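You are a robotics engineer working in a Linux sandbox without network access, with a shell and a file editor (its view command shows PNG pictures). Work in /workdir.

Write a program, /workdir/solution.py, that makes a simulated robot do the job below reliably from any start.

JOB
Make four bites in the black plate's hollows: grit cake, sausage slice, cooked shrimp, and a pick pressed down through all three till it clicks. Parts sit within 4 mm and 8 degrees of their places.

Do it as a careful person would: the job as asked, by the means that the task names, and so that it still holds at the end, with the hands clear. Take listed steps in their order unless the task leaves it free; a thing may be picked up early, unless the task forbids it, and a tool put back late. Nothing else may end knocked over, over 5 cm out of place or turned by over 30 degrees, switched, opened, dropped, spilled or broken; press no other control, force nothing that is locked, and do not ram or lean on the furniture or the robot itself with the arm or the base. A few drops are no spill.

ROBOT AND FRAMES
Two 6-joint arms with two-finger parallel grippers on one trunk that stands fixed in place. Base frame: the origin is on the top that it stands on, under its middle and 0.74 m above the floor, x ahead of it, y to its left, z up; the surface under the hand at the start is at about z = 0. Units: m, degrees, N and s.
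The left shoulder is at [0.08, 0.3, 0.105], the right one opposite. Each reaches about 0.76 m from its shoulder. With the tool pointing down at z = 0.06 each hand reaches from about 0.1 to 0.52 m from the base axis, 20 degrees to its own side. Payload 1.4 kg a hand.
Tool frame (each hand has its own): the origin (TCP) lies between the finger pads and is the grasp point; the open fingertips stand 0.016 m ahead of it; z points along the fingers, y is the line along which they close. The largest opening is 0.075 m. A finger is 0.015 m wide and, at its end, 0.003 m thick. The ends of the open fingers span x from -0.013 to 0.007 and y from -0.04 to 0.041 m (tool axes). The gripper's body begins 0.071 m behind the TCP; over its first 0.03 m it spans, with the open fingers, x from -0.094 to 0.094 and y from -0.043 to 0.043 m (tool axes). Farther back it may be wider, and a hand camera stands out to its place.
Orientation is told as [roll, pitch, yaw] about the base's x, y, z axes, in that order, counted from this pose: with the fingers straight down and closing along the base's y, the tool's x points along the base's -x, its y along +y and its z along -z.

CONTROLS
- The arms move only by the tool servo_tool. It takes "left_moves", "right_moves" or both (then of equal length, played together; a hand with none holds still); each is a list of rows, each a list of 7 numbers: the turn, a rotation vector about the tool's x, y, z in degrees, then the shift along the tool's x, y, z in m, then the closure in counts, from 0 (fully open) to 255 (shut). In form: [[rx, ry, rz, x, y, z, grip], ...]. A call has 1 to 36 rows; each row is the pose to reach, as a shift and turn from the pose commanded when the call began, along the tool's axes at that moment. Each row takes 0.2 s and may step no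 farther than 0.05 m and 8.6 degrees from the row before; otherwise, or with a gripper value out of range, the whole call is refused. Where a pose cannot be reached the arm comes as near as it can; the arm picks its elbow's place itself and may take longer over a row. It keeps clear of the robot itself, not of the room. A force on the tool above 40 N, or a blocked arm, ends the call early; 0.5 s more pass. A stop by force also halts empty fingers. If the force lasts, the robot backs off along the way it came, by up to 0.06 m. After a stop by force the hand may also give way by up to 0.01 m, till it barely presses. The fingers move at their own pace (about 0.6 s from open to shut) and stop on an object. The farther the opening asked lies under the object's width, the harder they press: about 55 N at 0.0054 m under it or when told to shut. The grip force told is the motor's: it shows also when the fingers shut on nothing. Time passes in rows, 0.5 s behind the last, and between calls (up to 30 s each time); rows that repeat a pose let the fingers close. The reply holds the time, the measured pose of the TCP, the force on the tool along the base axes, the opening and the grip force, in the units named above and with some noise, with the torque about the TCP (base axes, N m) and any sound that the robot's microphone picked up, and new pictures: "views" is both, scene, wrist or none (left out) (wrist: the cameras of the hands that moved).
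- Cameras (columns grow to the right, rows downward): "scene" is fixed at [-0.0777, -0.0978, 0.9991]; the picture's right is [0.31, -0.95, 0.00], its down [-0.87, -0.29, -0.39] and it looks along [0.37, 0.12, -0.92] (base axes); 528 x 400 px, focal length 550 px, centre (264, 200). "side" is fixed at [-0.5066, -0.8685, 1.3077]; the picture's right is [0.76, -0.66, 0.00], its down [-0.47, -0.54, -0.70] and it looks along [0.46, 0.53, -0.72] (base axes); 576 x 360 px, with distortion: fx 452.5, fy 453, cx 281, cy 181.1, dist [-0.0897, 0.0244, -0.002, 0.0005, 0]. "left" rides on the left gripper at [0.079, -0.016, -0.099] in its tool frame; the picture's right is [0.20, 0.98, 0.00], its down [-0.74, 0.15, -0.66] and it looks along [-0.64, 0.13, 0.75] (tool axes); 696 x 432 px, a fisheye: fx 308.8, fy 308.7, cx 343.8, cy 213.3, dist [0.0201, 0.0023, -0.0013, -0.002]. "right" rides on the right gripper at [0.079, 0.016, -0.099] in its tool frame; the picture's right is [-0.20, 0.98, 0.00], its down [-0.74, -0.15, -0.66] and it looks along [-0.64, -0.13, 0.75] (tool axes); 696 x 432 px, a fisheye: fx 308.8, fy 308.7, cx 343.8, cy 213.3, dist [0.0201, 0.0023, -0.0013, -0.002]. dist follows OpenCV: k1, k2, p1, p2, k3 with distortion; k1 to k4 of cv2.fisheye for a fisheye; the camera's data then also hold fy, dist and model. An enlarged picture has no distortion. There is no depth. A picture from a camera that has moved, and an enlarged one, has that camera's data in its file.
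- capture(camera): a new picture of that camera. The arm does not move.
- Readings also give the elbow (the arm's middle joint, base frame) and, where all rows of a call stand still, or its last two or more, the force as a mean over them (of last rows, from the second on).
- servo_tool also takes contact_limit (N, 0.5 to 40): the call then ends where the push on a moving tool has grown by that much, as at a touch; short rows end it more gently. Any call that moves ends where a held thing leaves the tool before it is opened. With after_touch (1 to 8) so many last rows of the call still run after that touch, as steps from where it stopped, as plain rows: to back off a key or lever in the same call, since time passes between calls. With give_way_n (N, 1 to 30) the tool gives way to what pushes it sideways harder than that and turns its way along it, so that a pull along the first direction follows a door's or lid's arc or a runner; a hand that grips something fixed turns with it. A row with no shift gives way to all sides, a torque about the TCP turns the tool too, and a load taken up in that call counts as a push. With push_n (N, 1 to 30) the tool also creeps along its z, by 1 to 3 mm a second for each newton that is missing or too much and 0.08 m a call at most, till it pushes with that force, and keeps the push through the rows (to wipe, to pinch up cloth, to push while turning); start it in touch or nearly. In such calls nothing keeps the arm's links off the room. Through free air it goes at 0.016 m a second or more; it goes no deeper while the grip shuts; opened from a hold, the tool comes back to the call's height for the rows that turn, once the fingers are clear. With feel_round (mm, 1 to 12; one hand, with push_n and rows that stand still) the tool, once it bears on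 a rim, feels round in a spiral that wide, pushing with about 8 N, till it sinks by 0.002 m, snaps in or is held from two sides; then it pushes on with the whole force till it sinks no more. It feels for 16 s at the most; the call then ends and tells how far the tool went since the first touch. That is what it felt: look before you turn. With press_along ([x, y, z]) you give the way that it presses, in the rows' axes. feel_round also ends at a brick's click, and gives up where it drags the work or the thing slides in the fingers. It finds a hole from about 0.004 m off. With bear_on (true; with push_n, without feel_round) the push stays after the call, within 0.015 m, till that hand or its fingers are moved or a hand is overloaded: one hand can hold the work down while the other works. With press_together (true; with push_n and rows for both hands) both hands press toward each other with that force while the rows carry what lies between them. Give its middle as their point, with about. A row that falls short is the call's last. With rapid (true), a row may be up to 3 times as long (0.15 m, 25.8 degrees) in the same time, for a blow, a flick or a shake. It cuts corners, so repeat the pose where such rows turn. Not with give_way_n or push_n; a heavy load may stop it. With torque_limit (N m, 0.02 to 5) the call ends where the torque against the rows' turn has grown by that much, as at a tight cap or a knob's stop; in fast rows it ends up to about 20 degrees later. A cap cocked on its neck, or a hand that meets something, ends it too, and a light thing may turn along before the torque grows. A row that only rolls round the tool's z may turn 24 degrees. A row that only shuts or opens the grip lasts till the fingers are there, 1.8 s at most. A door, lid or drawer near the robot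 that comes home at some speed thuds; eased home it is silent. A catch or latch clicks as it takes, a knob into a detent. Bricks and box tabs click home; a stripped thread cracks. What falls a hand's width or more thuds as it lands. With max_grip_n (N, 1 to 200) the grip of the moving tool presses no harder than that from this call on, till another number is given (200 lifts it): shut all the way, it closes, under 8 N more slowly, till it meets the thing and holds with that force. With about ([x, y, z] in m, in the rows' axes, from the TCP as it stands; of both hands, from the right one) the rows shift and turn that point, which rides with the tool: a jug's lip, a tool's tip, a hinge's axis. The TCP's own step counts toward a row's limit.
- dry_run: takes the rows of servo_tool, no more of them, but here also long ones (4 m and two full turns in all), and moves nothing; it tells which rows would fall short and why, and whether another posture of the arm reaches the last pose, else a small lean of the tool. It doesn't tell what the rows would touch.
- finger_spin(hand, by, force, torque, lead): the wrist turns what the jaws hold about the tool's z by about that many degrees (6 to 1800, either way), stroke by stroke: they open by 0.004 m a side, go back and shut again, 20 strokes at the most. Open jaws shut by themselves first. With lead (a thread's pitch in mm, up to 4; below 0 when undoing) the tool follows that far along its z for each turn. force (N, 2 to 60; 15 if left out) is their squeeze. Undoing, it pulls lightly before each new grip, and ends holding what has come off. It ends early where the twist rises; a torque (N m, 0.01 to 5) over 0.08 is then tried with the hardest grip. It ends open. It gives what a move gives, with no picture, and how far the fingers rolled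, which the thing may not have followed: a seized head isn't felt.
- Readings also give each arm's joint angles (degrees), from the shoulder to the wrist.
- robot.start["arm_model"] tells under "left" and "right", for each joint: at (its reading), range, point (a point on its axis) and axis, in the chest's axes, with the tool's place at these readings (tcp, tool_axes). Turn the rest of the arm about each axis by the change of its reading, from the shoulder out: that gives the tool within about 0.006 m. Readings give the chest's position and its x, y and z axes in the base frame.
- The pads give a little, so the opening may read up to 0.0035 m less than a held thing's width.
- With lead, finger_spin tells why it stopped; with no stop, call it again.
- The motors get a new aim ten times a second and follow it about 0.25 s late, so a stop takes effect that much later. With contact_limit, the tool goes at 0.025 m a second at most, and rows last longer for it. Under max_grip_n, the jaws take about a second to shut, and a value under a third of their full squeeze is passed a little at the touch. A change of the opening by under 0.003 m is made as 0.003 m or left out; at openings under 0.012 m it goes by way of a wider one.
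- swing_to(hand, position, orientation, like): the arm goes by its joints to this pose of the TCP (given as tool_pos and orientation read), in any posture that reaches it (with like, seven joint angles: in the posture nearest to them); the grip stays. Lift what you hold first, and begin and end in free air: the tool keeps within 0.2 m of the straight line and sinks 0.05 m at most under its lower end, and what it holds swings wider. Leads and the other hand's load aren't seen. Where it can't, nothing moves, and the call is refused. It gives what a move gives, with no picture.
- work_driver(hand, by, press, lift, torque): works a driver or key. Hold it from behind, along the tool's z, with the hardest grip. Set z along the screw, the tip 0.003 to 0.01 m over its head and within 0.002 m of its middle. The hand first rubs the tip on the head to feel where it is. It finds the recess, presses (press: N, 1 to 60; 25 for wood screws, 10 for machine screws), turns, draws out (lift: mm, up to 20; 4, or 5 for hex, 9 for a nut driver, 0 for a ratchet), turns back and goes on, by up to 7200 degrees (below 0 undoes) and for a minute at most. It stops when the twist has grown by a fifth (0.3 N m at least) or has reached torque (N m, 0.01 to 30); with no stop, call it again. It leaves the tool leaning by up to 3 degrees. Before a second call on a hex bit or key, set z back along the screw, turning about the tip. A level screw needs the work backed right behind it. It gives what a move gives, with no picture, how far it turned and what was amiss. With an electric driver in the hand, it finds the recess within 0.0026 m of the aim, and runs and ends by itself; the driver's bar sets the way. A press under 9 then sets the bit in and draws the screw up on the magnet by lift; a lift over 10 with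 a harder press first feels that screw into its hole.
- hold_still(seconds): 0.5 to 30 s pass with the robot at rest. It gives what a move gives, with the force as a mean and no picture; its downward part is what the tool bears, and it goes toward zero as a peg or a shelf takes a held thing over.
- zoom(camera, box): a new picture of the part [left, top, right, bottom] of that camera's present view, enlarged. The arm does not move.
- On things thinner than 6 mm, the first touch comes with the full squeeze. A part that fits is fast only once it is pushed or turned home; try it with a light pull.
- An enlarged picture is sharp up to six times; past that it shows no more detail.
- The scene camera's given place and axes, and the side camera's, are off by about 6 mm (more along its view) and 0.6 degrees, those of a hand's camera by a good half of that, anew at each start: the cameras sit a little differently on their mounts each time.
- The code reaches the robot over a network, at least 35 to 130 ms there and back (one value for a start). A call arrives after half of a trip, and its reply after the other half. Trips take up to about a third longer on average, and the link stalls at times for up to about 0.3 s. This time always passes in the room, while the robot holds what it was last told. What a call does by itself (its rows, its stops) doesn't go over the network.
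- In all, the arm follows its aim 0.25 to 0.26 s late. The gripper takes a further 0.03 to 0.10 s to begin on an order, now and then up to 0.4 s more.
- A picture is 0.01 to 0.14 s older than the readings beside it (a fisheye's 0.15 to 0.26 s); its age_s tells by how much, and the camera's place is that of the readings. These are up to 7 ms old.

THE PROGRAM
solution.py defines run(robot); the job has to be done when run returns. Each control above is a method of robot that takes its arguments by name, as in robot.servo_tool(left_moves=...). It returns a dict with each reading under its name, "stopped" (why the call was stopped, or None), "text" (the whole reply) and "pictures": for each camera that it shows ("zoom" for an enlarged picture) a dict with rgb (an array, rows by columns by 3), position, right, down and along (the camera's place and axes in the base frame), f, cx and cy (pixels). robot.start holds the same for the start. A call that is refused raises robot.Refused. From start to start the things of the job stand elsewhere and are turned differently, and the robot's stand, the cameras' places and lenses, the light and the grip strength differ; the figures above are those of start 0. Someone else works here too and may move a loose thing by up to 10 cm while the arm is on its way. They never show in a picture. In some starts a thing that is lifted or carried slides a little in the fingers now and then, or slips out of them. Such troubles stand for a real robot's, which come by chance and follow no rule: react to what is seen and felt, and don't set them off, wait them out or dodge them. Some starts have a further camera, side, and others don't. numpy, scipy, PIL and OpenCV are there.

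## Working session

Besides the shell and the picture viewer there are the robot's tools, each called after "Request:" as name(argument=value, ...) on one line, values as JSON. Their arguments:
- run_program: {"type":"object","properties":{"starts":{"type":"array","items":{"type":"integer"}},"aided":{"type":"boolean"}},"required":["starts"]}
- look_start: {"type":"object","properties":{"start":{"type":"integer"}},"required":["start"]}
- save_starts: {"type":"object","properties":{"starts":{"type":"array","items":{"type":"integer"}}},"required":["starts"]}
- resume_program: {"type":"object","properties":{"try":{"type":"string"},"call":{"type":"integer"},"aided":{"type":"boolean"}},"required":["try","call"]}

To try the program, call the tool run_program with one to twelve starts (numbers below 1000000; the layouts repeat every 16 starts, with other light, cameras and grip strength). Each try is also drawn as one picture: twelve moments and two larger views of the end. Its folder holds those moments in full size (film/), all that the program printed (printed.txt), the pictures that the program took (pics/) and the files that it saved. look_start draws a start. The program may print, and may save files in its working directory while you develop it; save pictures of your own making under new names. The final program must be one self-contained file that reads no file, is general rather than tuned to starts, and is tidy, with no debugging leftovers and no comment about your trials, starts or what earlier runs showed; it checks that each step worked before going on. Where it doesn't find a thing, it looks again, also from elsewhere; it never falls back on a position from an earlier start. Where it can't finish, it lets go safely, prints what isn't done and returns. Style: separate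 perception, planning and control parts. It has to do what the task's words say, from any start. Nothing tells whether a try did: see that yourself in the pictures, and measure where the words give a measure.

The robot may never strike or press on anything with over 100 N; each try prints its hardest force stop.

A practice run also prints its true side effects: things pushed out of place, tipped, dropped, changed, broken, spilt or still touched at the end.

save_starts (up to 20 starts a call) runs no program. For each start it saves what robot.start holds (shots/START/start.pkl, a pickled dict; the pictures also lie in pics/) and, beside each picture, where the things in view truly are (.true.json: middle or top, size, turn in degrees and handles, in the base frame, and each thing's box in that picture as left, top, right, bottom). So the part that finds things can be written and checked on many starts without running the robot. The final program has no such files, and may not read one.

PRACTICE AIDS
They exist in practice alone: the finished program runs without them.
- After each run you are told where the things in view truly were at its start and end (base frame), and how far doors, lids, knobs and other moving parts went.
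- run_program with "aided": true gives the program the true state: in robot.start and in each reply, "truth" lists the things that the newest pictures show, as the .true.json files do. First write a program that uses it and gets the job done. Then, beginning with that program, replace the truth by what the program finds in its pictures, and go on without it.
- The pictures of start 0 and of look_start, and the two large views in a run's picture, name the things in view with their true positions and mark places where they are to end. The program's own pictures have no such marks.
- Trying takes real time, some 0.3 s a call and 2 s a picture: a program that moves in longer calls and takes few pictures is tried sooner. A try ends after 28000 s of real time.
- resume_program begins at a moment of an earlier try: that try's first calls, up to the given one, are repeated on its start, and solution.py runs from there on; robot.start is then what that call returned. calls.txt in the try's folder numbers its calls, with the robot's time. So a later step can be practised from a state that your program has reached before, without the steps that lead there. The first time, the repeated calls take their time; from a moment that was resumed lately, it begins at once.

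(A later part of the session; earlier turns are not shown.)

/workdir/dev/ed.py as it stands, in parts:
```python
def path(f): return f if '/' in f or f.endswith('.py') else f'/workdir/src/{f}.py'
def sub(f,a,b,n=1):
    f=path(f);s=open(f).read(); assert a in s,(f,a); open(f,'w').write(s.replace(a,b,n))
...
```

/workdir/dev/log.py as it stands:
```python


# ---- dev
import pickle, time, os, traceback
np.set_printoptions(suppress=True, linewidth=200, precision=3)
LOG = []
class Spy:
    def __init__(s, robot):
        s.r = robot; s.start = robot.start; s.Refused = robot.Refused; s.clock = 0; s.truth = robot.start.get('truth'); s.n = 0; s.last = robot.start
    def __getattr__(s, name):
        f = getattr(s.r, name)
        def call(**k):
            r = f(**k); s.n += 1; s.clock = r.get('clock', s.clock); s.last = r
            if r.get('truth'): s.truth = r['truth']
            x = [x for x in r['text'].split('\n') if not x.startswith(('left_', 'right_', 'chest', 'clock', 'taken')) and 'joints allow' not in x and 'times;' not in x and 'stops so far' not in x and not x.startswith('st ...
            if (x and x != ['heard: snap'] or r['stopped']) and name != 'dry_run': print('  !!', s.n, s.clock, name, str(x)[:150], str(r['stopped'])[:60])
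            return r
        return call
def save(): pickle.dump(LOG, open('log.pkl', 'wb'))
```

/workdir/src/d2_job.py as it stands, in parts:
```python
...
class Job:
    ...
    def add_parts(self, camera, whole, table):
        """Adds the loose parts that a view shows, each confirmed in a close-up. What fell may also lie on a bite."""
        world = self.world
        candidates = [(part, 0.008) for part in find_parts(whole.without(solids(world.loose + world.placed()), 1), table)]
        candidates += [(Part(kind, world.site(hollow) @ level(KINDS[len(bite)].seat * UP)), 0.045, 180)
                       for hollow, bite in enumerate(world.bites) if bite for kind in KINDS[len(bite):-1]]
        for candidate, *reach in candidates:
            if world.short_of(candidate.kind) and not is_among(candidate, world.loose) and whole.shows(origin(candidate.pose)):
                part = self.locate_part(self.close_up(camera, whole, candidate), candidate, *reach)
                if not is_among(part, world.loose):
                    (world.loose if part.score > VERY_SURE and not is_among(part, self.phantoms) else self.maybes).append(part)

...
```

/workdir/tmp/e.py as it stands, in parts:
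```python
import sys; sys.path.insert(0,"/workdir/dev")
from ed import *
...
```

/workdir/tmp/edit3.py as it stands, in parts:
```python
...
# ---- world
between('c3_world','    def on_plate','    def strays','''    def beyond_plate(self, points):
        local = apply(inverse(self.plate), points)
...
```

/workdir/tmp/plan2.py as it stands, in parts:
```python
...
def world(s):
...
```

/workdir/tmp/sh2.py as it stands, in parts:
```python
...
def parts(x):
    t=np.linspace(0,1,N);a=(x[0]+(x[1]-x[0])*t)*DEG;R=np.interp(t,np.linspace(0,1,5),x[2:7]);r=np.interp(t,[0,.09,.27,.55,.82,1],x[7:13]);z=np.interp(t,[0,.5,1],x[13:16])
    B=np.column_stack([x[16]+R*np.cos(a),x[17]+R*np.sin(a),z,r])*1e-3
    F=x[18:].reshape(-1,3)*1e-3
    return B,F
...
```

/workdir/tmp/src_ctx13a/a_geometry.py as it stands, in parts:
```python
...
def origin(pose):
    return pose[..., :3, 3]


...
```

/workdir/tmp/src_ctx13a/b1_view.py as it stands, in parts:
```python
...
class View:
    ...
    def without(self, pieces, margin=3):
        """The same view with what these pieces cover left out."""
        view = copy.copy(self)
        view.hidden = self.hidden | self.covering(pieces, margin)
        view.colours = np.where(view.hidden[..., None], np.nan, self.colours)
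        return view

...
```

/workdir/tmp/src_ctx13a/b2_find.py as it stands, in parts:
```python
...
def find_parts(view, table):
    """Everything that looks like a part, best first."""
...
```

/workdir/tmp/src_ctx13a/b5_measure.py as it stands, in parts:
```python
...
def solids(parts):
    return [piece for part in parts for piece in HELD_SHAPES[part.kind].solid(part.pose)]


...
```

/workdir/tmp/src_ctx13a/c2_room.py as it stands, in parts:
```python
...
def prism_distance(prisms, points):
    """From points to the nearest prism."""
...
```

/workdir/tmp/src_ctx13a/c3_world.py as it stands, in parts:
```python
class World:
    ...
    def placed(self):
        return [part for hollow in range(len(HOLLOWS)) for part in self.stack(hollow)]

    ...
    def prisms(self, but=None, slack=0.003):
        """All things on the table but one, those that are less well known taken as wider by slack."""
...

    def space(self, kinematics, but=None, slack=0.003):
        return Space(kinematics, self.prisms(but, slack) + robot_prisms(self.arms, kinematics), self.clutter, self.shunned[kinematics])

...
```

```bash
cd /workdir && cat dev/ed.py && python - <<'E'
import sys; sys.path.insert(0,"/workdir/dev")
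from ed import *
sub('c3_world','''    def space(self, kinematics''','''    def behind_card(self, part, eye):
        """Whether the line of sight meets the recipe card, whose drawings look like parts."""
        return prism_distance(self.prisms(slack=0)[:1], np.linspace(origin(part.pose), eye, 50)).min() < 0

    def space(self, kinematics''')
sub('d2_job','''        candidates = [(part, 0.008) for part in find_parts(whole.without(solids(world.loose + world.placed()), 1), table)]
''','''        found = find_parts(whole.without(solids(world.loose + world.placed()), 1), table)
        candidates = [(part, 0.008) for part in found if not world.behind_card(part, origin(whole.pose))]
''')
E
dev/build.sh dev/log.py dev/trace.py && python -c "import solution" && cp -r src tmp/src_ctx14a && cat src/b2_find.py
```

```text
def path(f): return f if '/' in f or f.endswith('.py') else f'/workdir/src/{f}.py'
def sub(f,a,b,n=1):
    f=path(f);s=open(f).read(); assert a in s,(f,a); open(f,'w').write(s.replace(a,b,n))
def between(f,a,b,new):
    f=path(f);s=open(f).read();i=s.index(a);j=s.index(b,i) if b else len(s);open(f,'w').write(s[:i]+new+s[j:])


def rounded_box(x, y, half_length, half_width, corner):
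    """Distance from a rectangle with rounded corners, negative inside."""
    return upright_distance(abs(x) - half_length + corner, abs(y) - half_width + corner) - corner


def find_plate(top):
    """The best match for the plate and its score."""
    grey = ramp(-top.yellow, 0.06, 0.15) * ramp(-top.light, -0.25, 0.0)

    def outline(x, y):
        return rounded_box(x, y, *PLATE_SIZE[:2] / 2, PLATE_CORNER)

    def between_hollows(x, y):
        return np.min([np.hypot(x - hollow[0], y) for hollow in HOLLOWS], axis=0) > HOLLOW_RADIUS

    yaws = np.arange(-180, 0, 3) * DEG
    scores = [top.response(grey * (1 + ramp(-top.light, 0.0, 0.3)) / 2, 0.19, lambda x, y: (outline(x, y) < 0) & between_hollows(x, y),
                           lambda x, y: abs(outline(x, y) - 0.008) < 0.008, yaw, 2) for yaw in yaws]
    pose, score = top.peaks(scores, -1, 0.1, yaws)[0]
    return shifted(pose, -top.height * UP), score


def find_card(top):
    """The middle of the recipe card's lower edge, with x towards the wall, and its score."""
    white = ramp(-top.yellow, 0.04, 0.11) * ramp(top.light, -0.35, -0.15)

    def inside(x, y):
        return (x > 0) & (x < 0.13) & (abs(y) < CARD_WIDTH / 2) & ((x < 0.03) | (abs(y) < 0.04))

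    def outside(x, y):
        return (x > -0.012) & (x < 0.03) & (abs(y) < CARD_WIDTH / 2 + 0.04) & ~inside(x, y)

    yaws = np.arange(-30, 31, 3) * DEG
    return top.peaks([top.response(white, 0.27, inside, outside, yaw, 2) for yaw in yaws], -1, 0.1, yaws)[0]


def shrimp_cover(x, y, grow=0.0):
    """Whether points of a shrimp's own frame lie under it."""
    discs = [*SHRIMP_BALLS, [*SHRIMP_FAN.mean(0), 0.0065]]
    return np.min([np.hypot(x - disc[0], y - disc[1]) - disc[3] for disc in discs], axis=0) < grow


def find_parts(view, table):
    """Everything that looks like a part, best first."""
    found = []

    def add(kind, top, foot, scores, least, yaws=(0.0,)):
        for pose, score in top.peaks(scores, least, 1.6 * kind.radius + 0.01, yaws):
            found.append(Part(kind, shifted(pose, (foot - top.height) * UP), score))

    for kind in (CAKE, SAUSAGE):
        top = TopView(view, kind.height, table)
        if kind is CAKE:
            looks = [ramp(top.yellow - top.red, 0.06, 0.18)]
        else:
            looks = [ramp(top.red, 0.12, 0.3), ramp(np.hypot(top.red, top.yellow), 0.06, 0.16) * (top.yellow < top.red + 0.02)]
        disc = np.max([top.disc_response(look, kind.radius * np.array([0.3, 0.9]), kind.radius * np.array([1.15, 1.5]))
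                       for look in looks], axis=0)
        hole = top.disc_response(top.light, (0.006, 0.011), (0, 0.0025))
        hole = cv2.dilate(ramp(hole, 0.05, 0.3), np.ones((5, 5)))
        add(kind, top, 0.0, [disc * (0.3 + 0.7 * hole)], 0.4)

    top = TopView(view, TRAY_FLOOR + 0.009, table)
    orange = ramp(top.red, 0.05, 0.25) * ramp(top.light, -0.9, -0.5)
    yaws = np.arange(0, 360, 12) * DEG
    add(SHRIMP, top, TRAY_FLOOR, [top.response(orange, 0.035, shrimp_cover, lambda x, y: ~shrimp_cover(x, y, 0.001) & shrimp_cover(x, y, 0.009), yaw)
                                  for yaw in yaws], 0.4, yaws)

    top = TopView(view, HOLDER_FLOOR + PICK_HEAD, table)
    head = top.disc_response(ramp(top.red, 0.45, 0.8), (0, 0.006), (0.013, 0.018))
    add(PICK, top, HOLDER_FLOOR, [head], 0.4)
    return sorted(found, key=lambda part: -part.score)
```

Request:
run_program(starts=[4,20,36,12,10,22,23,24,25,32,35,30], aided=true)

```text
start 4: the program ran to its end; ended at 1025 s after 830 calls; force stops 0; side effects: none; picture: runs/060_start4/film.png
truly, at the start (base frame, m): long stoneware plate middle [0.293, -0.161, 0.006], turned -91.0 degrees; grit cake middle [0.462, 0.164, 0.01], turned 90.0 degrees; sausage slice middle [0.093, 0.03, 0.005], turned 29.0 degrees; cooked shrimp middle [0.463, -0.081, 0.011], turned -85.0 degrees; grit cake middle [0.079, -0.107, 0.01], turned -98.0 degrees; sausage slice middle [0.336, 0.057, 0.005], turned 68.0 degrees; cooked shrimp middle [0.458, -0.159, 0.011], turned 5.0 degrees; grit cake middle [0.607, 0.098, 0.01], turned 66.0 degrees; sausage slice middle [0.256, -0.571, 0.005], turned 0.0 degrees; cooked shrimp middle [0.451, -0.235, 0.011], turned 120.0 degrees; grit cake middle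 [0.34, 0.175, 0.01], turned -27.0 degrees; sausage slice middle [0.615, -0.477, 0.005], turned 44.0 degrees; cooked shrimp middle [0.444, -0.313, 0.011], turned -165.0 degrees; bamboo pick middle [0.319, -0.491, 0.044], turned -101.0 degrees; bamboo pick middle [0.364, -0.5, 0.044], turned -101.0 degrees; bamboo pick middle [0.409, -0.509, 0.044], turned -101.0 degrees
truly, at the end (base frame, m): long stoneware plate middle [0.293, -0.161, 0.006], turned -91.0 degrees; grit cake middle [0.294, -0.044, 0.017], turned 58.0 degrees; sausage slice middle [0.294, -0.123, 0.032], turned 32.0 degrees; cooked shrimp middle [0.291, -0.201, 0.044], turned 27.0 degrees; grit cake middle [0.29, -0.279, 0.017], turned -91.0 degrees; sausage slice middle [0.29, -0.279, 0.032], turned -9.0 degrees; cooked shrimp middle [0.294, -0.124, 0.044], turned 27.0 degrees; grit cake middle [0.29, -0.201, 0.017], turned 52.0 degrees; sausage slice middle [0.289, -0.201, 0.032], turned 42.0 degrees; cooked shrimp middle [0.292, -0.279, 0.044], turned 27.0 degrees; grit cake middle [0.294, -0.123, 0.017], turned 24.0 degrees; sausage slice middle [0.294, -0.045, 0.032], turned 49.0 degrees; cooked shrimp middle [0.294, -0.047, 0.044], turned 27.0 degrees; bamboo pick middle [0.29, -0.201, 0.05], turned -72.0 degrees; bamboo pick middle [0.294, -0.123, 0.05], turned -59.0 degrees; bamboo pick middle [0.294, -0.044, 0.05], turned -38.0 degrees
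Setback: a grit cake is no longer where it was.
Setback: a sausage slice is no longer where it was.
  !! 591 665.4 servo_tool [] stopped in row 3 (right hand): the held thing left the tool;
  !! 640 737.6 servo_tool [] stopped in row 3 (right hand): the held thing left the tool;
  !! 687 807.3 servo_tool [] stopped in row 3 (right hand): the held thing left the tool;
Bite 1: done.
Bite 2: done.
Bite 3: done.
Bite 4: done.
calls 830 clock 1021.9 real 1546 cpu 85

start 20: the program ran to its end; ended at 1404 s after 988 calls; force stops 0; side effects: none; picture: runs/060_start20/film.png
truly, at the start (base frame, m): long stoneware plate middle [0.293, -0.161, 0.006], turned -91.0 degrees; grit cake middle [0.462, 0.164, 0.01], turned 90.0 degrees; sausage slice middle [0.093, 0.03, 0.005], turned 29.0 degrees; cooked shrimp middle [0.463, -0.081, 0.011], turned -85.0 degrees; grit cake middle [0.079, -0.107, 0.01], turned -98.0 degrees; sausage slice middle [0.336, 0.057, 0.005], turned 68.0 degrees; cooked shrimp middle [0.458, -0.159, 0.011], turned 5.0 degrees; grit cake middle [0.607, 0.098, 0.01], turned 66.0 degrees; sausage slice middle [0.256, -0.571, 0.005], turned 0.0 degrees; cooked shrimp middle [0.451, -0.235, 0.011], turned 120.0 degrees; grit cake middle [0.34, 0.175, 0.01], turned -27.0 degrees; sausage slice middle [0.615, -0.477, 0.005], turned 44.0 degrees; cooked shrimp middle [0.444, -0.313, 0.011], turned -165.0 degrees; bamboo pick middle [0.319, -0.491, 0.044], turned -101.0 degrees; bamboo pick middle [0.364, -0.5, 0.044], turned -101.0 degrees; bamboo pick middle [0.409, -0.509, 0.044], turned -101.0 degrees
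truly, at the end (base frame, m): long stoneware plate middle [0.293, -0.161, 0.006], turned -91.0 degrees; grit cake middle [0.295, -0.044, 0.017], turned 58.0 degrees; sausage slice middle [0.291, -0.201, 0.032], turned -178.0 degrees; cooked shrimp middle [0.292, -0.279, 0.044], turned 28.0 degrees; grit cake middle [0.291, -0.201, 0.017], turned -96.0 degrees; sausage slice middle [0.296, -0.044, 0.032], turned 99.0 degrees; cooked shrimp middle [0.292, -0.122, 0.044], turned 27.0 degrees; grit cake middle [0.292, -0.121, 0.017], turned 57.0 degrees; sausage slice middle [0.288, -0.278, 0.032], turned 118.0 degrees; cooked shrimp middle [0.293, -0.201, 0.044], turned 27.0 degrees; grit cake middle [0.288, -0.278, 0.017], turned -167.0 degrees; sausage slice middle [0.293, -0.121, 0.032], turned 35.0 degrees; cooked shrimp middle [0.296, -0.045, 0.044], turned 27.0 degrees; bamboo pick middle [0.295, -0.044, 0.05], turned 31.0 degrees; bamboo pick middle [0.291, -0.201, 0.05], turned -39.0 degrees; bamboo pick middle [0.292, -0.121, 0.05], turned -3.0 degrees
  !! 119 172.7 servo_tool [] stopped in row 7 (left hand): the held thing left the tool; 
Setback: the left arm stopped: stopped in row 7 (left hand): the held thing left the tool; the commanded pose is now the measured one.
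Setback: a grit cake is no longer where it was.
Setback: a grit cake is no longer where it was.
Setback: a grit cake is no longer where it was.
Setback: a grit cake is no longer where it was.
  !! 610 825.2 servo_tool [] stopped in row 3 (left hand): the held thing left the tool; 
  !! 753 1053.2 servo_tool [] stopped in row 3 (right hand): the held thing left the tool;
  !! 845 1191.3 servo_tool [] stopped in row 3 (right hand): the held thing left the tool;
Bite 1: done.
Bite 2: done.
Bite 3: done.
Bite 4: done.
calls 988 clock 1401.8 real 2012 cpu 183

start 36: the program ran to its end; ended at 2714 s after 1808 calls; force stops 0; side effects: mill board was pushed out of place; picture: runs/060_start36/film.png
truly, at the start (base frame, m): long stoneware plate middle [0.293, -0.161, 0.006], turned -91.0 degrees; grit cake middle [0.462, 0.164, 0.01], turned 90.0 degrees; sausage slice middle [0.093, 0.03, 0.005], turned 29.0 degrees; cooked shrimp middle [0.463, -0.081, 0.011], turned -85.0 degrees; grit cake middle [0.079, -0.107, 0.01], turned -98.0 degrees; sausage slice middle [0.336, 0.057, 0.005], turned 68.0 degrees; cooked shrimp middle [0.458, -0.159, 0.011], turned 5.0 degrees; grit cake middle [0.607, 0.098, 0.01], turned 66.0 degrees; sausage slice middle [0.256, -0.571, 0.005], turned 0.0 degrees; cooked shrimp middle [0.451, -0.235, 0.011], turned 120.0 degrees; grit cake middle [0.34, 0.175, 0.01], turned -27.0 degrees; sausage slice middle [0.615, -0.477, 0.005], turned 44.0 degrees; cooked shrimp middle [0.444, -0.313, 0.011], turned -165.0 degrees; bamboo pick middle [0.319, -0.491, 0.044], turned -101.0 degrees; bamboo pick middle [0.364, -0.5, 0.044], turned -101.0 degrees; bamboo pick middle [0.409, -0.509, 0.044], turned -101.0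 degrees
truly, at the end (base frame, m): long stoneware plate middle [0.302, -0.161, 0.006], turned -90.0 degrees; grit cake middle [0.302, -0.045, 0.017], turned 59.0 degrees; sausage slice middle [0.303, -0.122, 0.032], turned 113.0 degrees; cooked shrimp middle [0.306, -0.277, 0.044], turned 25.0 degrees; grit cake middle [0.303, -0.278, 0.017], turned 41.0 degrees; sausage slice middle [0.303, -0.045, 0.032], turned 52.0 degrees; cooked shrimp middle [0.303, -0.122, 0.044], turned 30.0 degrees; grit cake middle [0.301, -0.201, 0.017], turned 49.0 degrees; sausage slice middle [0.303, -0.279, 0.032], turned 1.0 degrees; cooked shrimp middle [0.3, -0.203, 0.044], turned 28.0 degrees; grit cake middle [0.303, -0.122, 0.017], turned -66.0 degrees; sausage slice middle [0.302, -0.2, 0.032], turned 8.0 degrees; cooked shrimp middle [0.301, -0.047, 0.044], turned 29.0 degrees; bamboo pick middle [0.301, -0.201, 0.05], turned 74.0 degrees; bamboo pick middle [0.378, -0.462, 0.028], turned 116.0 degrees; bamboo pick middle [0.302, -0.045, 0.05], turned -53.0 degrees
  !! 127 142.7 servo_tool [] stopped in row 11 (right hand): the held thing left the tool
Setback: the right arm stopped: stopped in row 11 (right hand): the held thing left the tool; the commanded pose is now the measured one.
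Setback: the fingers did not close on a grit cake.
Setback: a grit cake is no longer where it was.
  !! 424 552.0 servo_tool [] stopped in row 6 (right hand): the held thing left the tool;
Setback: the right arm stopped: stopped in row 6 (right hand): the held thing left the tool; the commanded pose is now the measured one.
  !! 886 1271.1 servo_tool [] stopped in row 3 (right hand): the held thing left the tool;
Setback: a pick is no longer where it was.
Setback: a pick is no longer where it was.
Setback: a pick is no longer where it was.
Bite 1: done.
Bite 2: done.
Bite 3: done.
Bite 4: not done, it lacks: pick.
calls 1808 clock 2713.8 real 4212 cpu 215

start 12: the program ran to its end; ended at 852 s after 563 calls; force stops 0; side effects: none; picture: runs/060_start12/film.png
truly, at the start (base frame, m): long stoneware plate middle [0.201, 0.051, 0.006], turned 122.0 degrees; grit cake middle [0.201, 0.282, 0.01], turned -52.0 degrees; sausage slice middle [0.524, 0.362, 0.005], turned 37.0 degrees; cooked shrimp middle [0.445, 0.225, 0.011], turned -82.0 degrees; grit cake middle [0.4, 0.477, 0.01], turned -151.0 degrees; sausage slice middle [0.282, 0.459, 0.005], turned 41.0 degrees; cooked shrimp middle [0.444, 0.147, 0.011], turned 8.0 degrees; grit cake middle [0.376, 0.344, 0.01], turned 67.0 degrees; sausage slice middle [0.528, -0.187, 0.005], turned -36.0 degrees; cooked shrimp middle [0.44, 0.07, 0.011], turned 123.0 degrees; grit cake middle [0.601, 0.357, 0.01], turned -169.0 degrees; sausage slice middle [0.172, -0.156, 0.005], turned -130.0 degrees; cooked shrimp middle [0.437, -0.008, 0.011], turned -162.0 degrees; bamboo pick middle [0.311, -0.186, 0.044], turned -89.0 degrees; bamboo pick middle [0.357, -0.186, 0.044], turned -89.0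 degrees; bamboo pick middle [0.403, -0.185, 0.044], turned -89.0 degrees
truly, at the end (base frame, m): long stoneware plate middle [0.201, 0.051, 0.006], turned 122.0 degrees; grit cake middle [0.22, 0.017, 0.017], turned -151.0 degrees; sausage slice middle [0.181, 0.083, 0.032], turned -88.0 degrees; cooked shrimp middle [0.18, 0.082, 0.044], turned 62.0 degrees; grit cake middle [0.18, 0.083, 0.017], turned -159.0 degrees; sausage slice middle [0.14, 0.151, 0.032], turned -88.0 degrees; cooked shrimp middle [0.262, -0.05, 0.044], turned 60.0 degrees; grit cake middle [0.14, 0.152, 0.017], turned -30.0 degrees; sausage slice middle [0.22, 0.017, 0.032], turned -12.0 degrees; cooked shrimp middle [0.139, 0.151, 0.044], turned 61.0 degrees; grit cake middle [0.261, -0.05, 0.017], turned -155.0 degrees; sausage slice middle [0.26, -0.05, 0.032], turned -109.0 degrees; cooked shrimp middle [0.222, 0.016, 0.044], turned 61.0 degrees; bamboo pick middle [0.14, 0.152, 0.05], turned -55.0 degrees; bamboo pick middle [0.18, 0.083, 0.05], turned -34.0 degrees; bamboo pick middle [0.22, 0.017, 0.05], turned -39.0 degrees
Setback: a grit cake is no longer where it was.
  !! 343 514.4 servo_tool [] stopped in row 3 (right hand): the held thing left the tool;
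  !! 405 604.7 servo_tool [] stopped in row 3 (left hand): the held thing left the tool; 
  !! 431 642.3 servo_tool [] stopped in row 3 (left hand): the held thing left the tool; 
  !! 456 684.1 servo_tool [] stopped in row 3 (left hand): the held thing left the tool; 
Bite 1: done.
Bite 2: done.
Bite 3: done.
Bite 4: done.
calls 563 clock 849.0 real 1201 cpu 44

start 10: the program ran to its end; ended at 319 s after 212 calls; force stops 0; side effects: none; picture: runs/060_start10/film.png
truly, at the start (base frame, m): long stoneware plate middle [0.312, 0.102, 0.006], turned -91.0 degrees; grit cake middle [0.12, 0.061, 0.01], turned -157.0 degrees; sausage slice middle [0.499, 0.37, 0.005], turned 165.0 degrees; cooked shrimp middle [0.435, 0.238, 0.011], turned -72.0 degrees; grit cake middle [0.608, 0.382, 0.01], turned -63.0 degrees; sausage slice middle [0.373, 0.441, 0.005], turned 173.0 degrees; cooked shrimp middle [0.448, 0.161, 0.011], turned 18.0 degrees; grit cake middle [0.207, 0.198, 0.01], turned -53.0 degrees; sausage slice middle [0.137, -0.172, 0.005], turned 26.0 degrees; cooked shrimp middle [0.458, 0.085, 0.011], turned 133.0 degrees; grit cake middle [0.305, 0.363, 0.01], turned -21.0 degrees; sausage slice middle [0.182, -0.04, 0.005], turned 154.0 degrees; cooked shrimp middle [0.469, 0.008, 0.011], turned -152.0 degrees; bamboo pick middle [0.36, -0.175, 0.044], turned -79.0 degrees; bamboo pick middle [0.405, -0.166, 0.044], turned -79.0 degrees; bamboo pick middle [0.45, -0.157, 0.044], turned -79.0 degrees
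truly, at the end (base frame, m): long stoneware plate middle [0.301, 0.405, 0.006], turned -44.0 degrees; grit cake middle [0.385, 0.325, 0.017], turned -144.0 degrees; sausage slice middle [0.499, 0.37, 0.005], turned 165.0 degrees; cooked shrimp middle [0.482, 0.256, 0.011], turned -79.0 degrees; grit cake middle [0.215, 0.488, 0.017], turned 1.0 degrees; sausage slice middle [0.373, 0.441, 0.005], turned 173.0 degrees; cooked shrimp middle [0.485, 0.178, 0.011], turned 11.0 degrees; grit cake middle [0.329, 0.379, 0.017], turned -41.0 degrees; sausage slice middle [0.137, -0.172, 0.005], turned 26.0 degrees; cooked shrimp middle [0.487, 0.101, 0.011], turned 126.0 degrees; grit cake middle [0.274, 0.433, 0.017], turned 7.0 degrees; sausage slice middle [0.182, -0.04, 0.005], turned 154.0 degrees; cooked shrimp middle [0.487, 0.024, 0.011], turned -160.0 degrees; bamboo pick middle [0.36, -0.175, 0.044], turned -79.0 degrees; bamboo pick middle [0.405, -0.166, 0.044], turned -79.0 degrees; bamboo pick middle [0.45, -0.157, 0.044], turned -79.0 degrees
Setback: the fingers did not get round a grit cake.
Setback: the plate is not where it was.
Setback: the recipe card is not to be seen.
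Setback: the recipe card is not to be seen.
Setback: the recipe card is not to be seen.
Setback: the recipe card is not to be seen.
Setback: the recipe card is not to be seen.
Setback: the recipe card is not to be seen.
Bite 1: not done, it lacks: grit cake, sausage slice, shrimp, pick.
Bite 2: not done, it lacks: sausage slice, shrimp, pick.
Bite 3: not done, it lacks: sausage slice, shrimp, pick.
Bite 4: not done, it lacks: sausage slice, shrimp, pick.
calls 212 clock 312.7 real 428 cpu 28

start 22: the program ran to its end; ended at 1059 s after 757 calls; force stops 0; side effects: none; picture: runs/060_start22/film.png
truly, at the start (base frame, m): long stoneware plate middle [0.323, 0.121, 0.006], turned -87.0 degrees; grit cake middle [0.352, 0.468, 0.01], turned -82.0 degrees; sausage slice middle [0.211, 0.14, 0.005], turned 175.0 degrees; cooked shrimp middle [0.446, 0.221, 0.011], turned -76.0 degrees; grit cake middle [0.513, 0.355, 0.01], turned 136.0 degrees; sausage slice middle [0.427, 0.53, 0.005], turned 27.0 degrees; cooked shrimp middle [0.452, 0.143, 0.011], turned 14.0 degrees; grit cake middle [0.181, 0.289, 0.01], turned 118.0 degrees; sausage slice middle [0.171, 0.039, 0.005], turned -54.0 degrees; cooked shrimp middle [0.457, 0.067, 0.011], turned 129.0 degrees; grit cake middle [0.393, 0.385, 0.01], turned 123.0 degrees; sausage slice middle [0.161, -0.149, 0.005], turned -114.0 degrees; cooked shrimp middle [0.462, -0.011, 0.011], turned -156.0 degrees; bamboo pick middle [0.305, -0.151, 0.044], turned -75.0 degrees; bamboo pick middle [0.349, -0.139, 0.044], turned -75.0 degrees; bamboo pick middle [0.393, -0.127, 0.044], turned -75.0 degrees
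truly, at the end (base frame, m): long stoneware plate middle [0.323, 0.121, 0.006], turned -87.0 degrees; grit cake middle [0.321, 0.16, 0.017], turned -140.0 degrees; sausage slice middle [0.318, 0.24, 0.032], turned 95.0 degrees; cooked shrimp middle [0.325, 0.079, 0.044], turned 31.0 degrees; grit cake middle [0.319, 0.239, 0.017], turned 153.0 degrees; sausage slice middle [0.325, 0.079, 0.032], turned -42.0 degrees; cooked shrimp middle [0.319, 0.242, 0.044], turned 27.0 degrees; grit cake middle [0.325, 0.08, 0.017], turned 24.0 degrees; sausage slice middle [0.321, 0.159, 0.032], turned -101.0 degrees; cooked shrimp middle [0.329, 0.003, 0.044], turned 31.0 degrees; grit cake middle [0.328, 0.004, 0.017], turned 64.0 degrees; sausage slice middle [0.328, 0.004, 0.032], turned -103.0 degrees; cooked shrimp middle [0.321, 0.158, 0.044], turned 32.0 degrees; bamboo pick middle [0.328, 0.004, 0.05], turned -56.0 degrees; bamboo pick middle [0.325, 0.08, 0.05], turned -56.0 degrees; biscuit middle [0.133, -0.51, 0.012], turned -90.0 degrees
  !! 382 518.4 servo_tool [] stopped in row 3 (right hand): the held thing left the tool;
  !! 414 568.4 servo_tool [] stopped in row 3 (left hand): the held thing left the tool; 
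Setback: the shrimp has left the fingers.
Setback: a shrimp is no longer where it was.
Setback: a shrimp is no longer where it was.
  !! 584 781.4 servo_tool [] stopped in row 3 (left hand): the held thing left the tool; 
  !! 613 831.8 servo_tool [] stopped in row 3 (right hand): the held thing left the tool;
  !! 639 875.6 servo_tool [] stopped in row 3 (left hand): the held thing left the tool; 
Bite 1: done.
Bite 2: done.
Bite 3: done.
Bite 4: done.
calls 757 clock 1056.4 real 1637 cpu 108

start 23: the program ran to its end; ended at 860 s after 560 calls; force stops 0; side effects: none; picture: runs/060_start23/film.png
truly, at the start (base frame, m): long stoneware plate middle [0.322, 0.063, 0.006], turned -89.0 degrees; grit cake middle [0.151, -0.035, 0.01], turned -152.0 degrees; sausage slice middle [0.528, 0.365, 0.005], turned 17.0 degrees; cooked shrimp middle [0.481, 0.205, 0.011], turned -81.0 degrees; grit cake middle [0.306, 0.277, 0.01], turned 116.0 degrees; sausage slice middle [0.196, 0.311, 0.005], turned 53.0 degrees; cooked shrimp middle [0.48, 0.127, 0.011], turned 9.0 degrees; grit cake middle [0.341, 0.39, 0.01], turned -118.0 degrees; sausage slice middle [0.42, -0.279, 0.005], turned -79.0 degrees; cooked shrimp middle [0.479, 0.05, 0.011], turned 124.0 degrees; grit cake middle [0.19, 0.057, 0.01], turned 135.0 degrees; sausage slice middle [0.233, -0.092, 0.005], turned -77.0 degrees; cooked shrimp middle [0.476, -0.028, 0.011], turned -161.0 degrees; bamboo pick middle [0.36, -0.173, 0.044], turned -104.0 degrees; bamboo pick middle [0.405, -0.185, 0.044], turned -104.0 degrees; bamboo pick middle [0.449, -0.196, 0.044], turned -104.0 degrees
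truly, at the end (base frame, m): long stoneware plate middle [0.322, 0.063, 0.006], turned -89.0 degrees; grit cake middle [0.324, -0.054, 0.017], turned -179.0 degrees; sausage slice middle [0.322, 0.022, 0.032], turned -39.0 degrees; cooked shrimp middle [0.322, 0.021, 0.044], turned 29.0 degrees; grit cake middle [0.321, 0.1, 0.017], turned 85.0 degrees; sausage slice middle [0.32, 0.18, 0.032], turned 78.0 degrees; cooked shrimp middle [0.32, 0.179, 0.044], turned 29.0 degrees; grit cake middle [0.32, 0.18, 0.017], turned -165.0 degrees; sausage slice middle [0.324, -0.054, 0.032], turned -30.0 degrees; cooked shrimp middle [0.322, 0.101, 0.044], turned 29.0 degrees; grit cake middle [0.322, 0.022, 0.017], turned 123.0 degrees; sausage slice middle [0.321, 0.1, 0.032], turned -49.0 degrees; cooked shrimp middle [0.325, -0.055, 0.044], turned 29.0 degrees; bamboo pick middle [0.32, 0.18, 0.05], turned -70.0 degrees; bamboo pick middle [0.324, -0.054, 0.05], turned -76.0 degrees; bamboo pick middle [0.322, 0.022, 0.05], turned -70.0 degrees
  !! 200 294.6 servo_tool [] stopped in row 3 (left hand): the held thing left the tool; 
  !! 320 477.6 servo_tool [] stopped in row 3 (right hand): the held thing left the tool;
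  !! 348 525.6 servo_tool [] stopped in row 3 (left hand): the held thing left the tool; 
Setback: a shrimp is no longer where it was.
  !! 440 669.9 servo_tool [] stopped in row 3 (right hand): the held thing left the tool;
Bite 1: done.
Bite 2: done.
Bite 3: done.
Bite 4: done.
calls 560 clock 857.0 real 1235 cpu 44

start 24: the program ran to its end; ended at 838 s after 588 calls; force stops 0; side effects: none; picture: runs/060_start24/film.png
truly, at the start (base frame, m): long stoneware plate middle [0.27, 0.046, 0.006], turned -91.0 degrees; grit cake middle [0.179, 0.139, 0.01], turned -91.0 degrees; sausage slice middle [0.107, 0.18, 0.005], turned -83.0 degrees; cooked shrimp middle [0.414, 0.187, 0.011], turned -76.0 degrees; grit cake middle [0.385, 0.37, 0.01], turned -55.0 degrees; sausage slice middle [0.53, 0.321, 0.005], turned -72.0 degrees; cooked shrimp middle [0.42, 0.109, 0.011], turned 14.0 degrees; grit cake middle [0.308, 0.275, 0.01], turned 75.0 degrees; sausage slice middle [0.322, -0.314, 0.005], turned -175.0 degrees; cooked shrimp middle [0.424, 0.033, 0.011], turned 129.0 degrees; grit cake middle [0.222, 0.263, 0.01], turned 120.0 degrees; sausage slice middle [0.11, 0.059, 0.005], turned 126.0 degrees; cooked shrimp middle [0.428, -0.046, 0.011], turned -156.0 degrees; bamboo pick middle [0.272, -0.162, 0.044], turned -99.0 degrees; bamboo pick middle [0.317, -0.169, 0.044], turned -99.0 degrees; bamboo pick middle [0.362, -0.176, 0.044], turned -99.0 degrees
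truly, at the end (base frame, m): long stoneware plate middle [0.27, 0.046, 0.006], turned -91.0 degrees; grit cake middle [0.271, 0.084, 0.017], turned -95.0 degrees; sausage slice middle [0.272, 0.084, 0.032], turned -160.0 degrees; cooked shrimp middle [0.269, 0.006, 0.044], turned 28.0 degrees; grit cake middle [0.268, 0.006, 0.017], turned 132.0 degrees; sausage slice middle [0.273, 0.163, 0.032], turned 109.0 degrees; cooked shrimp middle [0.273, 0.161, 0.044], turned 28.0 degrees; grit cake middle [0.273, 0.162, 0.017], turned -106.0 degrees; sausage slice middle [0.269, 0.006, 0.032], turned -123.0 degrees; cooked shrimp middle [0.271, 0.084, 0.044], turned 28.0 degrees; grit cake middle [0.269, -0.072, 0.017], turned 128.0 degrees; sausage slice middle [0.269, -0.072, 0.032], turned 178.0 degrees; cooked shrimp middle [0.27, -0.072, 0.044], turned 28.0 degrees; bamboo pick middle [0.273, 0.162, 0.05], turned -74.0 degrees; bamboo pick middle [0.268, 0.006, 0.05], turned -73.0 degrees; bamboo pick middle [0.269, -0.072, 0.05], turned -68.0 degrees
Setback: a grit cake is no longer where it was.
  !! 287 369.4 servo_tool [] stopped in row 3 (left hand): the held thing left the tool; 
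  !! 372 500.5 servo_tool [] stopped in row 3 (right hand): the held thing left the tool;
  !! 430 590.1 servo_tool [] stopped in row 3 (left hand): the held thing left the tool; 
  !! 457 631.6 servo_tool [] stopped in row 3 (left hand): the held thing left the tool; 
  !! 485 683.3 servo_tool [] stopped in row 3 (right hand): the held thing left the tool;
Bite 1: done.
Bite 2: done.
Bite 3: done.
Bite 4: done.
calls 588 clock 834.3 real 1221 cpu 55

start 25: the program ran to its end; ended at 805 s after 544 calls; force stops 0; side effects: none; picture: runs/060_start25/film.png
truly, at the start (base frame, m): long stoneware plate middle [0.315, 0.142, 0.006], turned -93.0 degrees; grit cake middle [0.268, 0.388, 0.01], turned 85.0 degrees; sausage slice middle [0.413, 0.363, 0.005], turned -118.0 degrees; cooked shrimp middle [0.429, 0.212, 0.011], turned -76.0 degrees; grit cake middle [0.319, 0.482, 0.01], turned -4.0 degrees; sausage slice middle [0.602, 0.391, 0.005], turned 36.0 degrees; cooked shrimp middle [0.435, 0.134, 0.011], turned 14.0 degrees; grit cake middle [0.129, 0.176, 0.01], turned 35.0 degrees; sausage slice middle [0.214, 0.035, 0.005], turned 49.0 degrees; cooked shrimp middle [0.44, 0.058, 0.011], turned 129.0 degrees; grit cake middle [0.214, 0.483, 0.01], turned 110.0 degrees; sausage slice middle [0.458, -0.263, 0.005], turned -138.0 degrees; cooked shrimp middle [0.444, -0.021, 0.011], turned -156.0 degrees; bamboo pick middle [0.266, -0.138, 0.044], turned -81.0 degrees; bamboo pick middle [0.311, -0.131, 0.044], turned -81.0 degrees; bamboo pick middle [0.357, -0.124, 0.044], turned -81.0 degrees
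truly, at the end (base frame, m): long stoneware plate middle [0.315, 0.142, 0.006], turned -93.0 degrees; grit cake middle [0.316, 0.182, 0.017], turned 47.0 degrees; sausage slice middle [0.316, 0.182, 0.032], turned -161.0 degrees; cooked shrimp middle [0.315, 0.104, 0.044], turned 27.0 degrees; grit cake middle [0.31, 0.023, 0.017], turned -81.0 degrees; sausage slice middle [0.319, 0.259, 0.032], turned 166.0 degrees; cooked shrimp middle [0.321, 0.258, 0.044], turned 26.0 degrees; grit cake middle [0.318, 0.259, 0.017], turned 55.0 degrees; sausage slice middle [0.314, 0.103, 0.032], turned 70.0 degrees; cooked shrimp middle [0.308, 0.023, 0.044], turned 27.0 degrees; grit cake middle [0.315, 0.103, 0.017], turned 32.0 degrees; sausage slice middle [0.31, 0.024, 0.032], turned -101.0 degrees; cooked shrimp middle [0.317, 0.181, 0.044], turned 26.0 degrees; bamboo pick middle [0.318, 0.259, 0.05], turned -18.0 degrees; bamboo pick middle [0.316, 0.182, 0.05], turned -42.0 degrees; bamboo pick middle [0.315, 0.103, 0.05], turned -18.0 degrees
  !! 193 278.3 servo_tool [] stopped in row 3 (left hand): the held thing left the tool; 
  !! 305 434.9 servo_tool [] stopped in row 3 (right hand): the held thing left the tool;
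  !! 331 476.5 servo_tool [] stopped in row 3 (left hand): the held thing left the tool; 
  !! 389 567.1 servo_tool [] stopped in row 3 (right hand): the held thing left the tool;
  !! 416 610.2 servo_tool [] stopped in row 3 (left hand): the held thing left the tool; 
Bite 1: done.
Bite 2: done.
Bite 3: done.
Bite 4: done.
calls 544 clock 802.3 real 1206 cpu 40

start 32: the program ran to its end; ended at 792 s after 534 calls; force stops 0; side effects: none; picture: runs/060_start32/film.png
truly, at the start (base frame, m): long stoneware plate middle [0.274, 0.011, 0.006], turned -92.0 degrees; grit cake middle [0.212, 0.391, 0.01], turned 170.0 degrees; sausage slice middle [0.097, 0.176, 0.005], turned -150.0 degrees; cooked shrimp middle [0.407, 0.193, 0.011], turned -83.0 degrees; grit cake middle [0.114, 0.072, 0.01], turned 99.0 degrees; sausage slice middle [0.378, 0.432, 0.005], turned -38.0 degrees; cooked shrimp middle [0.404, 0.115, 0.011], turned 7.0 degrees; grit cake middle [0.249, 0.272, 0.01], turned -54.0 degrees; sausage slice middle [0.161, -0.103, 0.005], turned -109.0 degrees; cooked shrimp middle [0.399, 0.039, 0.011], turned 122.0 degrees; grit cake middle [-0.003, 0.154, 0.01], turned -169.0 degrees; sausage slice middle [0.157, -0.295, 0.005], turned -13.0 degrees; cooked shrimp middle [0.393, -0.04, 0.011], turned -163.0 degrees; bamboo pick middle [0.245, -0.213, 0.044], turned -123.0 degrees; bamboo pick middle [0.283, -0.238, 0.044], turned -123.0 degrees; bamboo pick middle [0.322, -0.263, 0.044], turned -123.0 degrees
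truly, at the end (base frame, m): long stoneware plate middle [0.274, 0.011, 0.006], turned -92.0 degrees; grit cake middle [0.273, -0.029, 0.017], turned 116.0 degrees; sausage slice middle [0.278, 0.126, 0.032], turned 136.0 degrees; cooked shrimp middle [0.278, 0.127, 0.044], turned 26.0 degrees; grit cake middle [0.278, 0.127, 0.017], turned 99.0 degrees; sausage slice middle [0.276, 0.049, 0.032], turned -137.0 degrees; cooked shrimp middle [0.273, -0.03, 0.044], turned 27.0 degrees; grit cake middle [0.276, 0.048, 0.017], turned -108.0 degrees; sausage slice middle [0.272, -0.029, 0.032], turned -124.0 degrees; cooked shrimp middle [0.268, -0.107, 0.044], turned 26.0 degrees; grit cake middle [0.27, -0.106, 0.017], turned -84.0 degrees; sausage slice middle [0.27, -0.106, 0.032], turned -2.0 degrees; cooked shrimp middle [0.276, 0.049, 0.044], turned 27.0 degrees; bamboo pick middle [0.276, 0.048, 0.05], turned -79.0 degrees; bamboo pick middle [0.27, -0.106, 0.05], turned -87.0 degrees; bamboo pick middle [0.273, -0.029, 0.05], turned -83.0 degrees
  !! 193 269.7 servo_tool [] stopped in row 3 (left hand): the held thing left the tool; 
  !! 305 441.5 servo_tool [] stopped in row 3 (left hand): the held thing left the tool; 
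  !! 360 525.3 servo_tool [] stopped in row 3 (right hand): the held thing left the tool;
Bite 1: done.
Bite 2: done.
Bite 3: done.
Bite 4: done.
calls 534 clock 788.7 real 1155 cpu 43

start 35: the program ran to its end; ended at 931 s after 622 calls; force stops 0; side effects: none; picture: runs/060_start35/film.png
truly, at the start (base frame, m): long stoneware plate middle [0.197, 0.023, 0.006], turned -87.0 degrees; grit cake middle [0.339, 0.359, 0.01], turned 1.0 degrees; sausage slice middle [0.496, 0.322, 0.005], turned 147.0 degrees; cooked shrimp middle [0.329, 0.157, 0.011], turned -72.0 degrees; grit cake middle [0.189, 0.343, 0.01], turned -121.0 degrees; sausage slice middle [0.187, 0.238, 0.005], turned -35.0 degrees; cooked shrimp middle [0.341, 0.08, 0.011], turned 18.0 degrees; grit cake middle [0.068, 0.135, 0.01], turned -108.0 degrees; sausage slice middle [0.086, 0.049, 0.005], turned -150.0 degrees; cooked shrimp middle [0.35, 0.004, 0.011], turned 133.0 degrees; grit cake middle [0.317, 0.462, 0.01], turned 35.0 degrees; sausage slice middle [0.007, -0.095, 0.005], turned 85.0 degrees; cooked shrimp middle [0.36, -0.074, 0.011], turned -152.0 degrees; bamboo pick middle [0.229, -0.247, 0.044], turned -68.0 degrees; bamboo pick middle [0.272, -0.229, 0.044], turned -68.0 degrees; bamboo pick middle [0.315, -0.212, 0.044], turned -68.0 degrees
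truly, at the end (base frame, m): long stoneware plate middle [0.197, 0.023, 0.006], turned -87.0 degrees; grit cake middle [0.192, 0.139, 0.017], turned -62.0 degrees; sausage slice middle [0.191, 0.139, 0.032], turned 49.0 degrees; cooked shrimp middle [0.198, -0.018, 0.044], turned 33.0 degrees; grit cake middle [0.198, -0.018, 0.017], turned -144.0 degrees; sausage slice middle [0.194, 0.06, 0.032], turned -99.0 degrees; cooked shrimp middle [0.191, 0.139, 0.044], turned 33.0 degrees; grit cake middle [0.204, -0.096, 0.017], turned -135.0 degrees; sausage slice middle [0.205, -0.095, 0.032], turned -57.0 degrees; cooked shrimp middle [0.205, -0.096, 0.044], turned 34.0 degrees; grit cake middle [0.194, 0.06, 0.017], turned -82.0 degrees; sausage slice middle [0.197, -0.018, 0.032], turned -21.0 degrees; cooked shrimp middle [0.194, 0.059, 0.044], turned 32.0 degrees; bamboo pick middle [0.194, 0.06, 0.05], turned 4.0 degrees; bamboo pick middle [0.198, -0.018, 0.05], turned -19.0 degrees; bamboo pick middle [0.192, 0.139, 0.05], turned -17.0 degrees
Setback: a grit cake is no longer where it was.
  !! 267 378.7 servo_tool [] stopped in row 3 (left hand): the held thing left the tool; 
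  !! 451 661.1 servo_tool [] stopped in row 3 (left hand): the held thing left the tool; 
  !! 509 755.3 servo_tool [] stopped in row 3 (right hand): the held thing left the tool;
Bite 1: done.
Bite 2: done.
Bite 3: done.
Bite 4: done.
calls 622 clock 928.5 real 1372 cpu 62

start 30: the program ran to its end; ended at 781 s after 514 calls; force stops 0; side effects: none; picture: runs/060_start30/film.png
truly, at the start (base frame, m): long stoneware plate middle [0.333, 0.044, 0.006], turned -89.0 degrees; grit cake middle [0.072, 0.133, 0.01], turned 27.0 degrees; sausage slice middle [0.564, 0.268, 0.005], turned -180.0 degrees; cooked shrimp middle [0.472, 0.151, 0.011], turned -81.0 degrees; grit cake middle [0.47, 0.261, 0.01], turned 6.0 degrees; sausage slice middle [0.392, 0.323, 0.005], turned -116.0 degrees; cooked shrimp middle [0.472, 0.073, 0.011], turned 9.0 degrees; grit cake middle [0.2, 0.104, 0.01], turned 173.0 degrees; sausage slice middle [0.057, -0.119, 0.005], turned 37.0 degrees; cooked shrimp middle [0.47, -0.004, 0.011], turned 124.0 degrees; grit cake middle [0.288, 0.294, 0.01], turned -16.0 degrees; sausage slice middle [0.37, -0.352, 0.005], turned 8.0 degrees; cooked shrimp middle [0.467, -0.082, 0.011], turned -161.0 degrees; bamboo pick middle [0.252, -0.161, 0.044], turned -98.0 degrees; bamboo pick middle [0.298, -0.168, 0.044], turned -98.0 degrees; bamboo pick middle [0.343, -0.175, 0.044], turned -98.0 degrees
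truly, at the end (base frame, m): long stoneware plate middle [0.333, 0.044, 0.006], turned -89.0 degrees; grit cake middle [0.334, 0.004, 0.017], turned 22.0 degrees; sausage slice middle [0.334, 0.083, 0.032], turned -180.0 degrees; cooked shrimp middle [0.334, 0.083, 0.044], turned 30.0 degrees; grit cake middle [0.333, 0.082, 0.017], turned -28.0 degrees; sausage slice middle [0.331, 0.16, 0.032], turned -146.0 degrees; cooked shrimp middle [0.331, 0.161, 0.044], turned 29.0 degrees; grit cake middle [0.333, -0.074, 0.017], turned 147.0 degrees; sausage slice middle [0.332, -0.075, 0.032], turned 75.0 degrees; cooked shrimp middle [0.332, -0.074, 0.044], turned 29.0 degrees; grit cake middle [0.331, 0.16, 0.017], turned -50.0 degrees; sausage slice middle [0.333, 0.005, 0.032], turned 68.0 degrees; cooked shrimp middle [0.335, 0.005, 0.044], turned 29.0 degrees; bamboo pick middle [0.331, 0.16, 0.05], turned -65.0 degrees; bamboo pick middle [0.333, 0.082, 0.05], turned -77.0 degrees; bamboo pick middle [0.334, 0.004, 0.05], turned -75.0 degrees
  !! 267 398.0 servo_tool [] stopped in row 3 (left hand): the held thing left the tool; 
  !! 352 527.1 servo_tool [] stopped in row 3 (right hand): the held thing left the tool;
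Bite 1: done.
Bite 2: done.
Bite 3: done.
Bite 4: done.
calls 514 clock 777.8 real 1115 cpu 38
```

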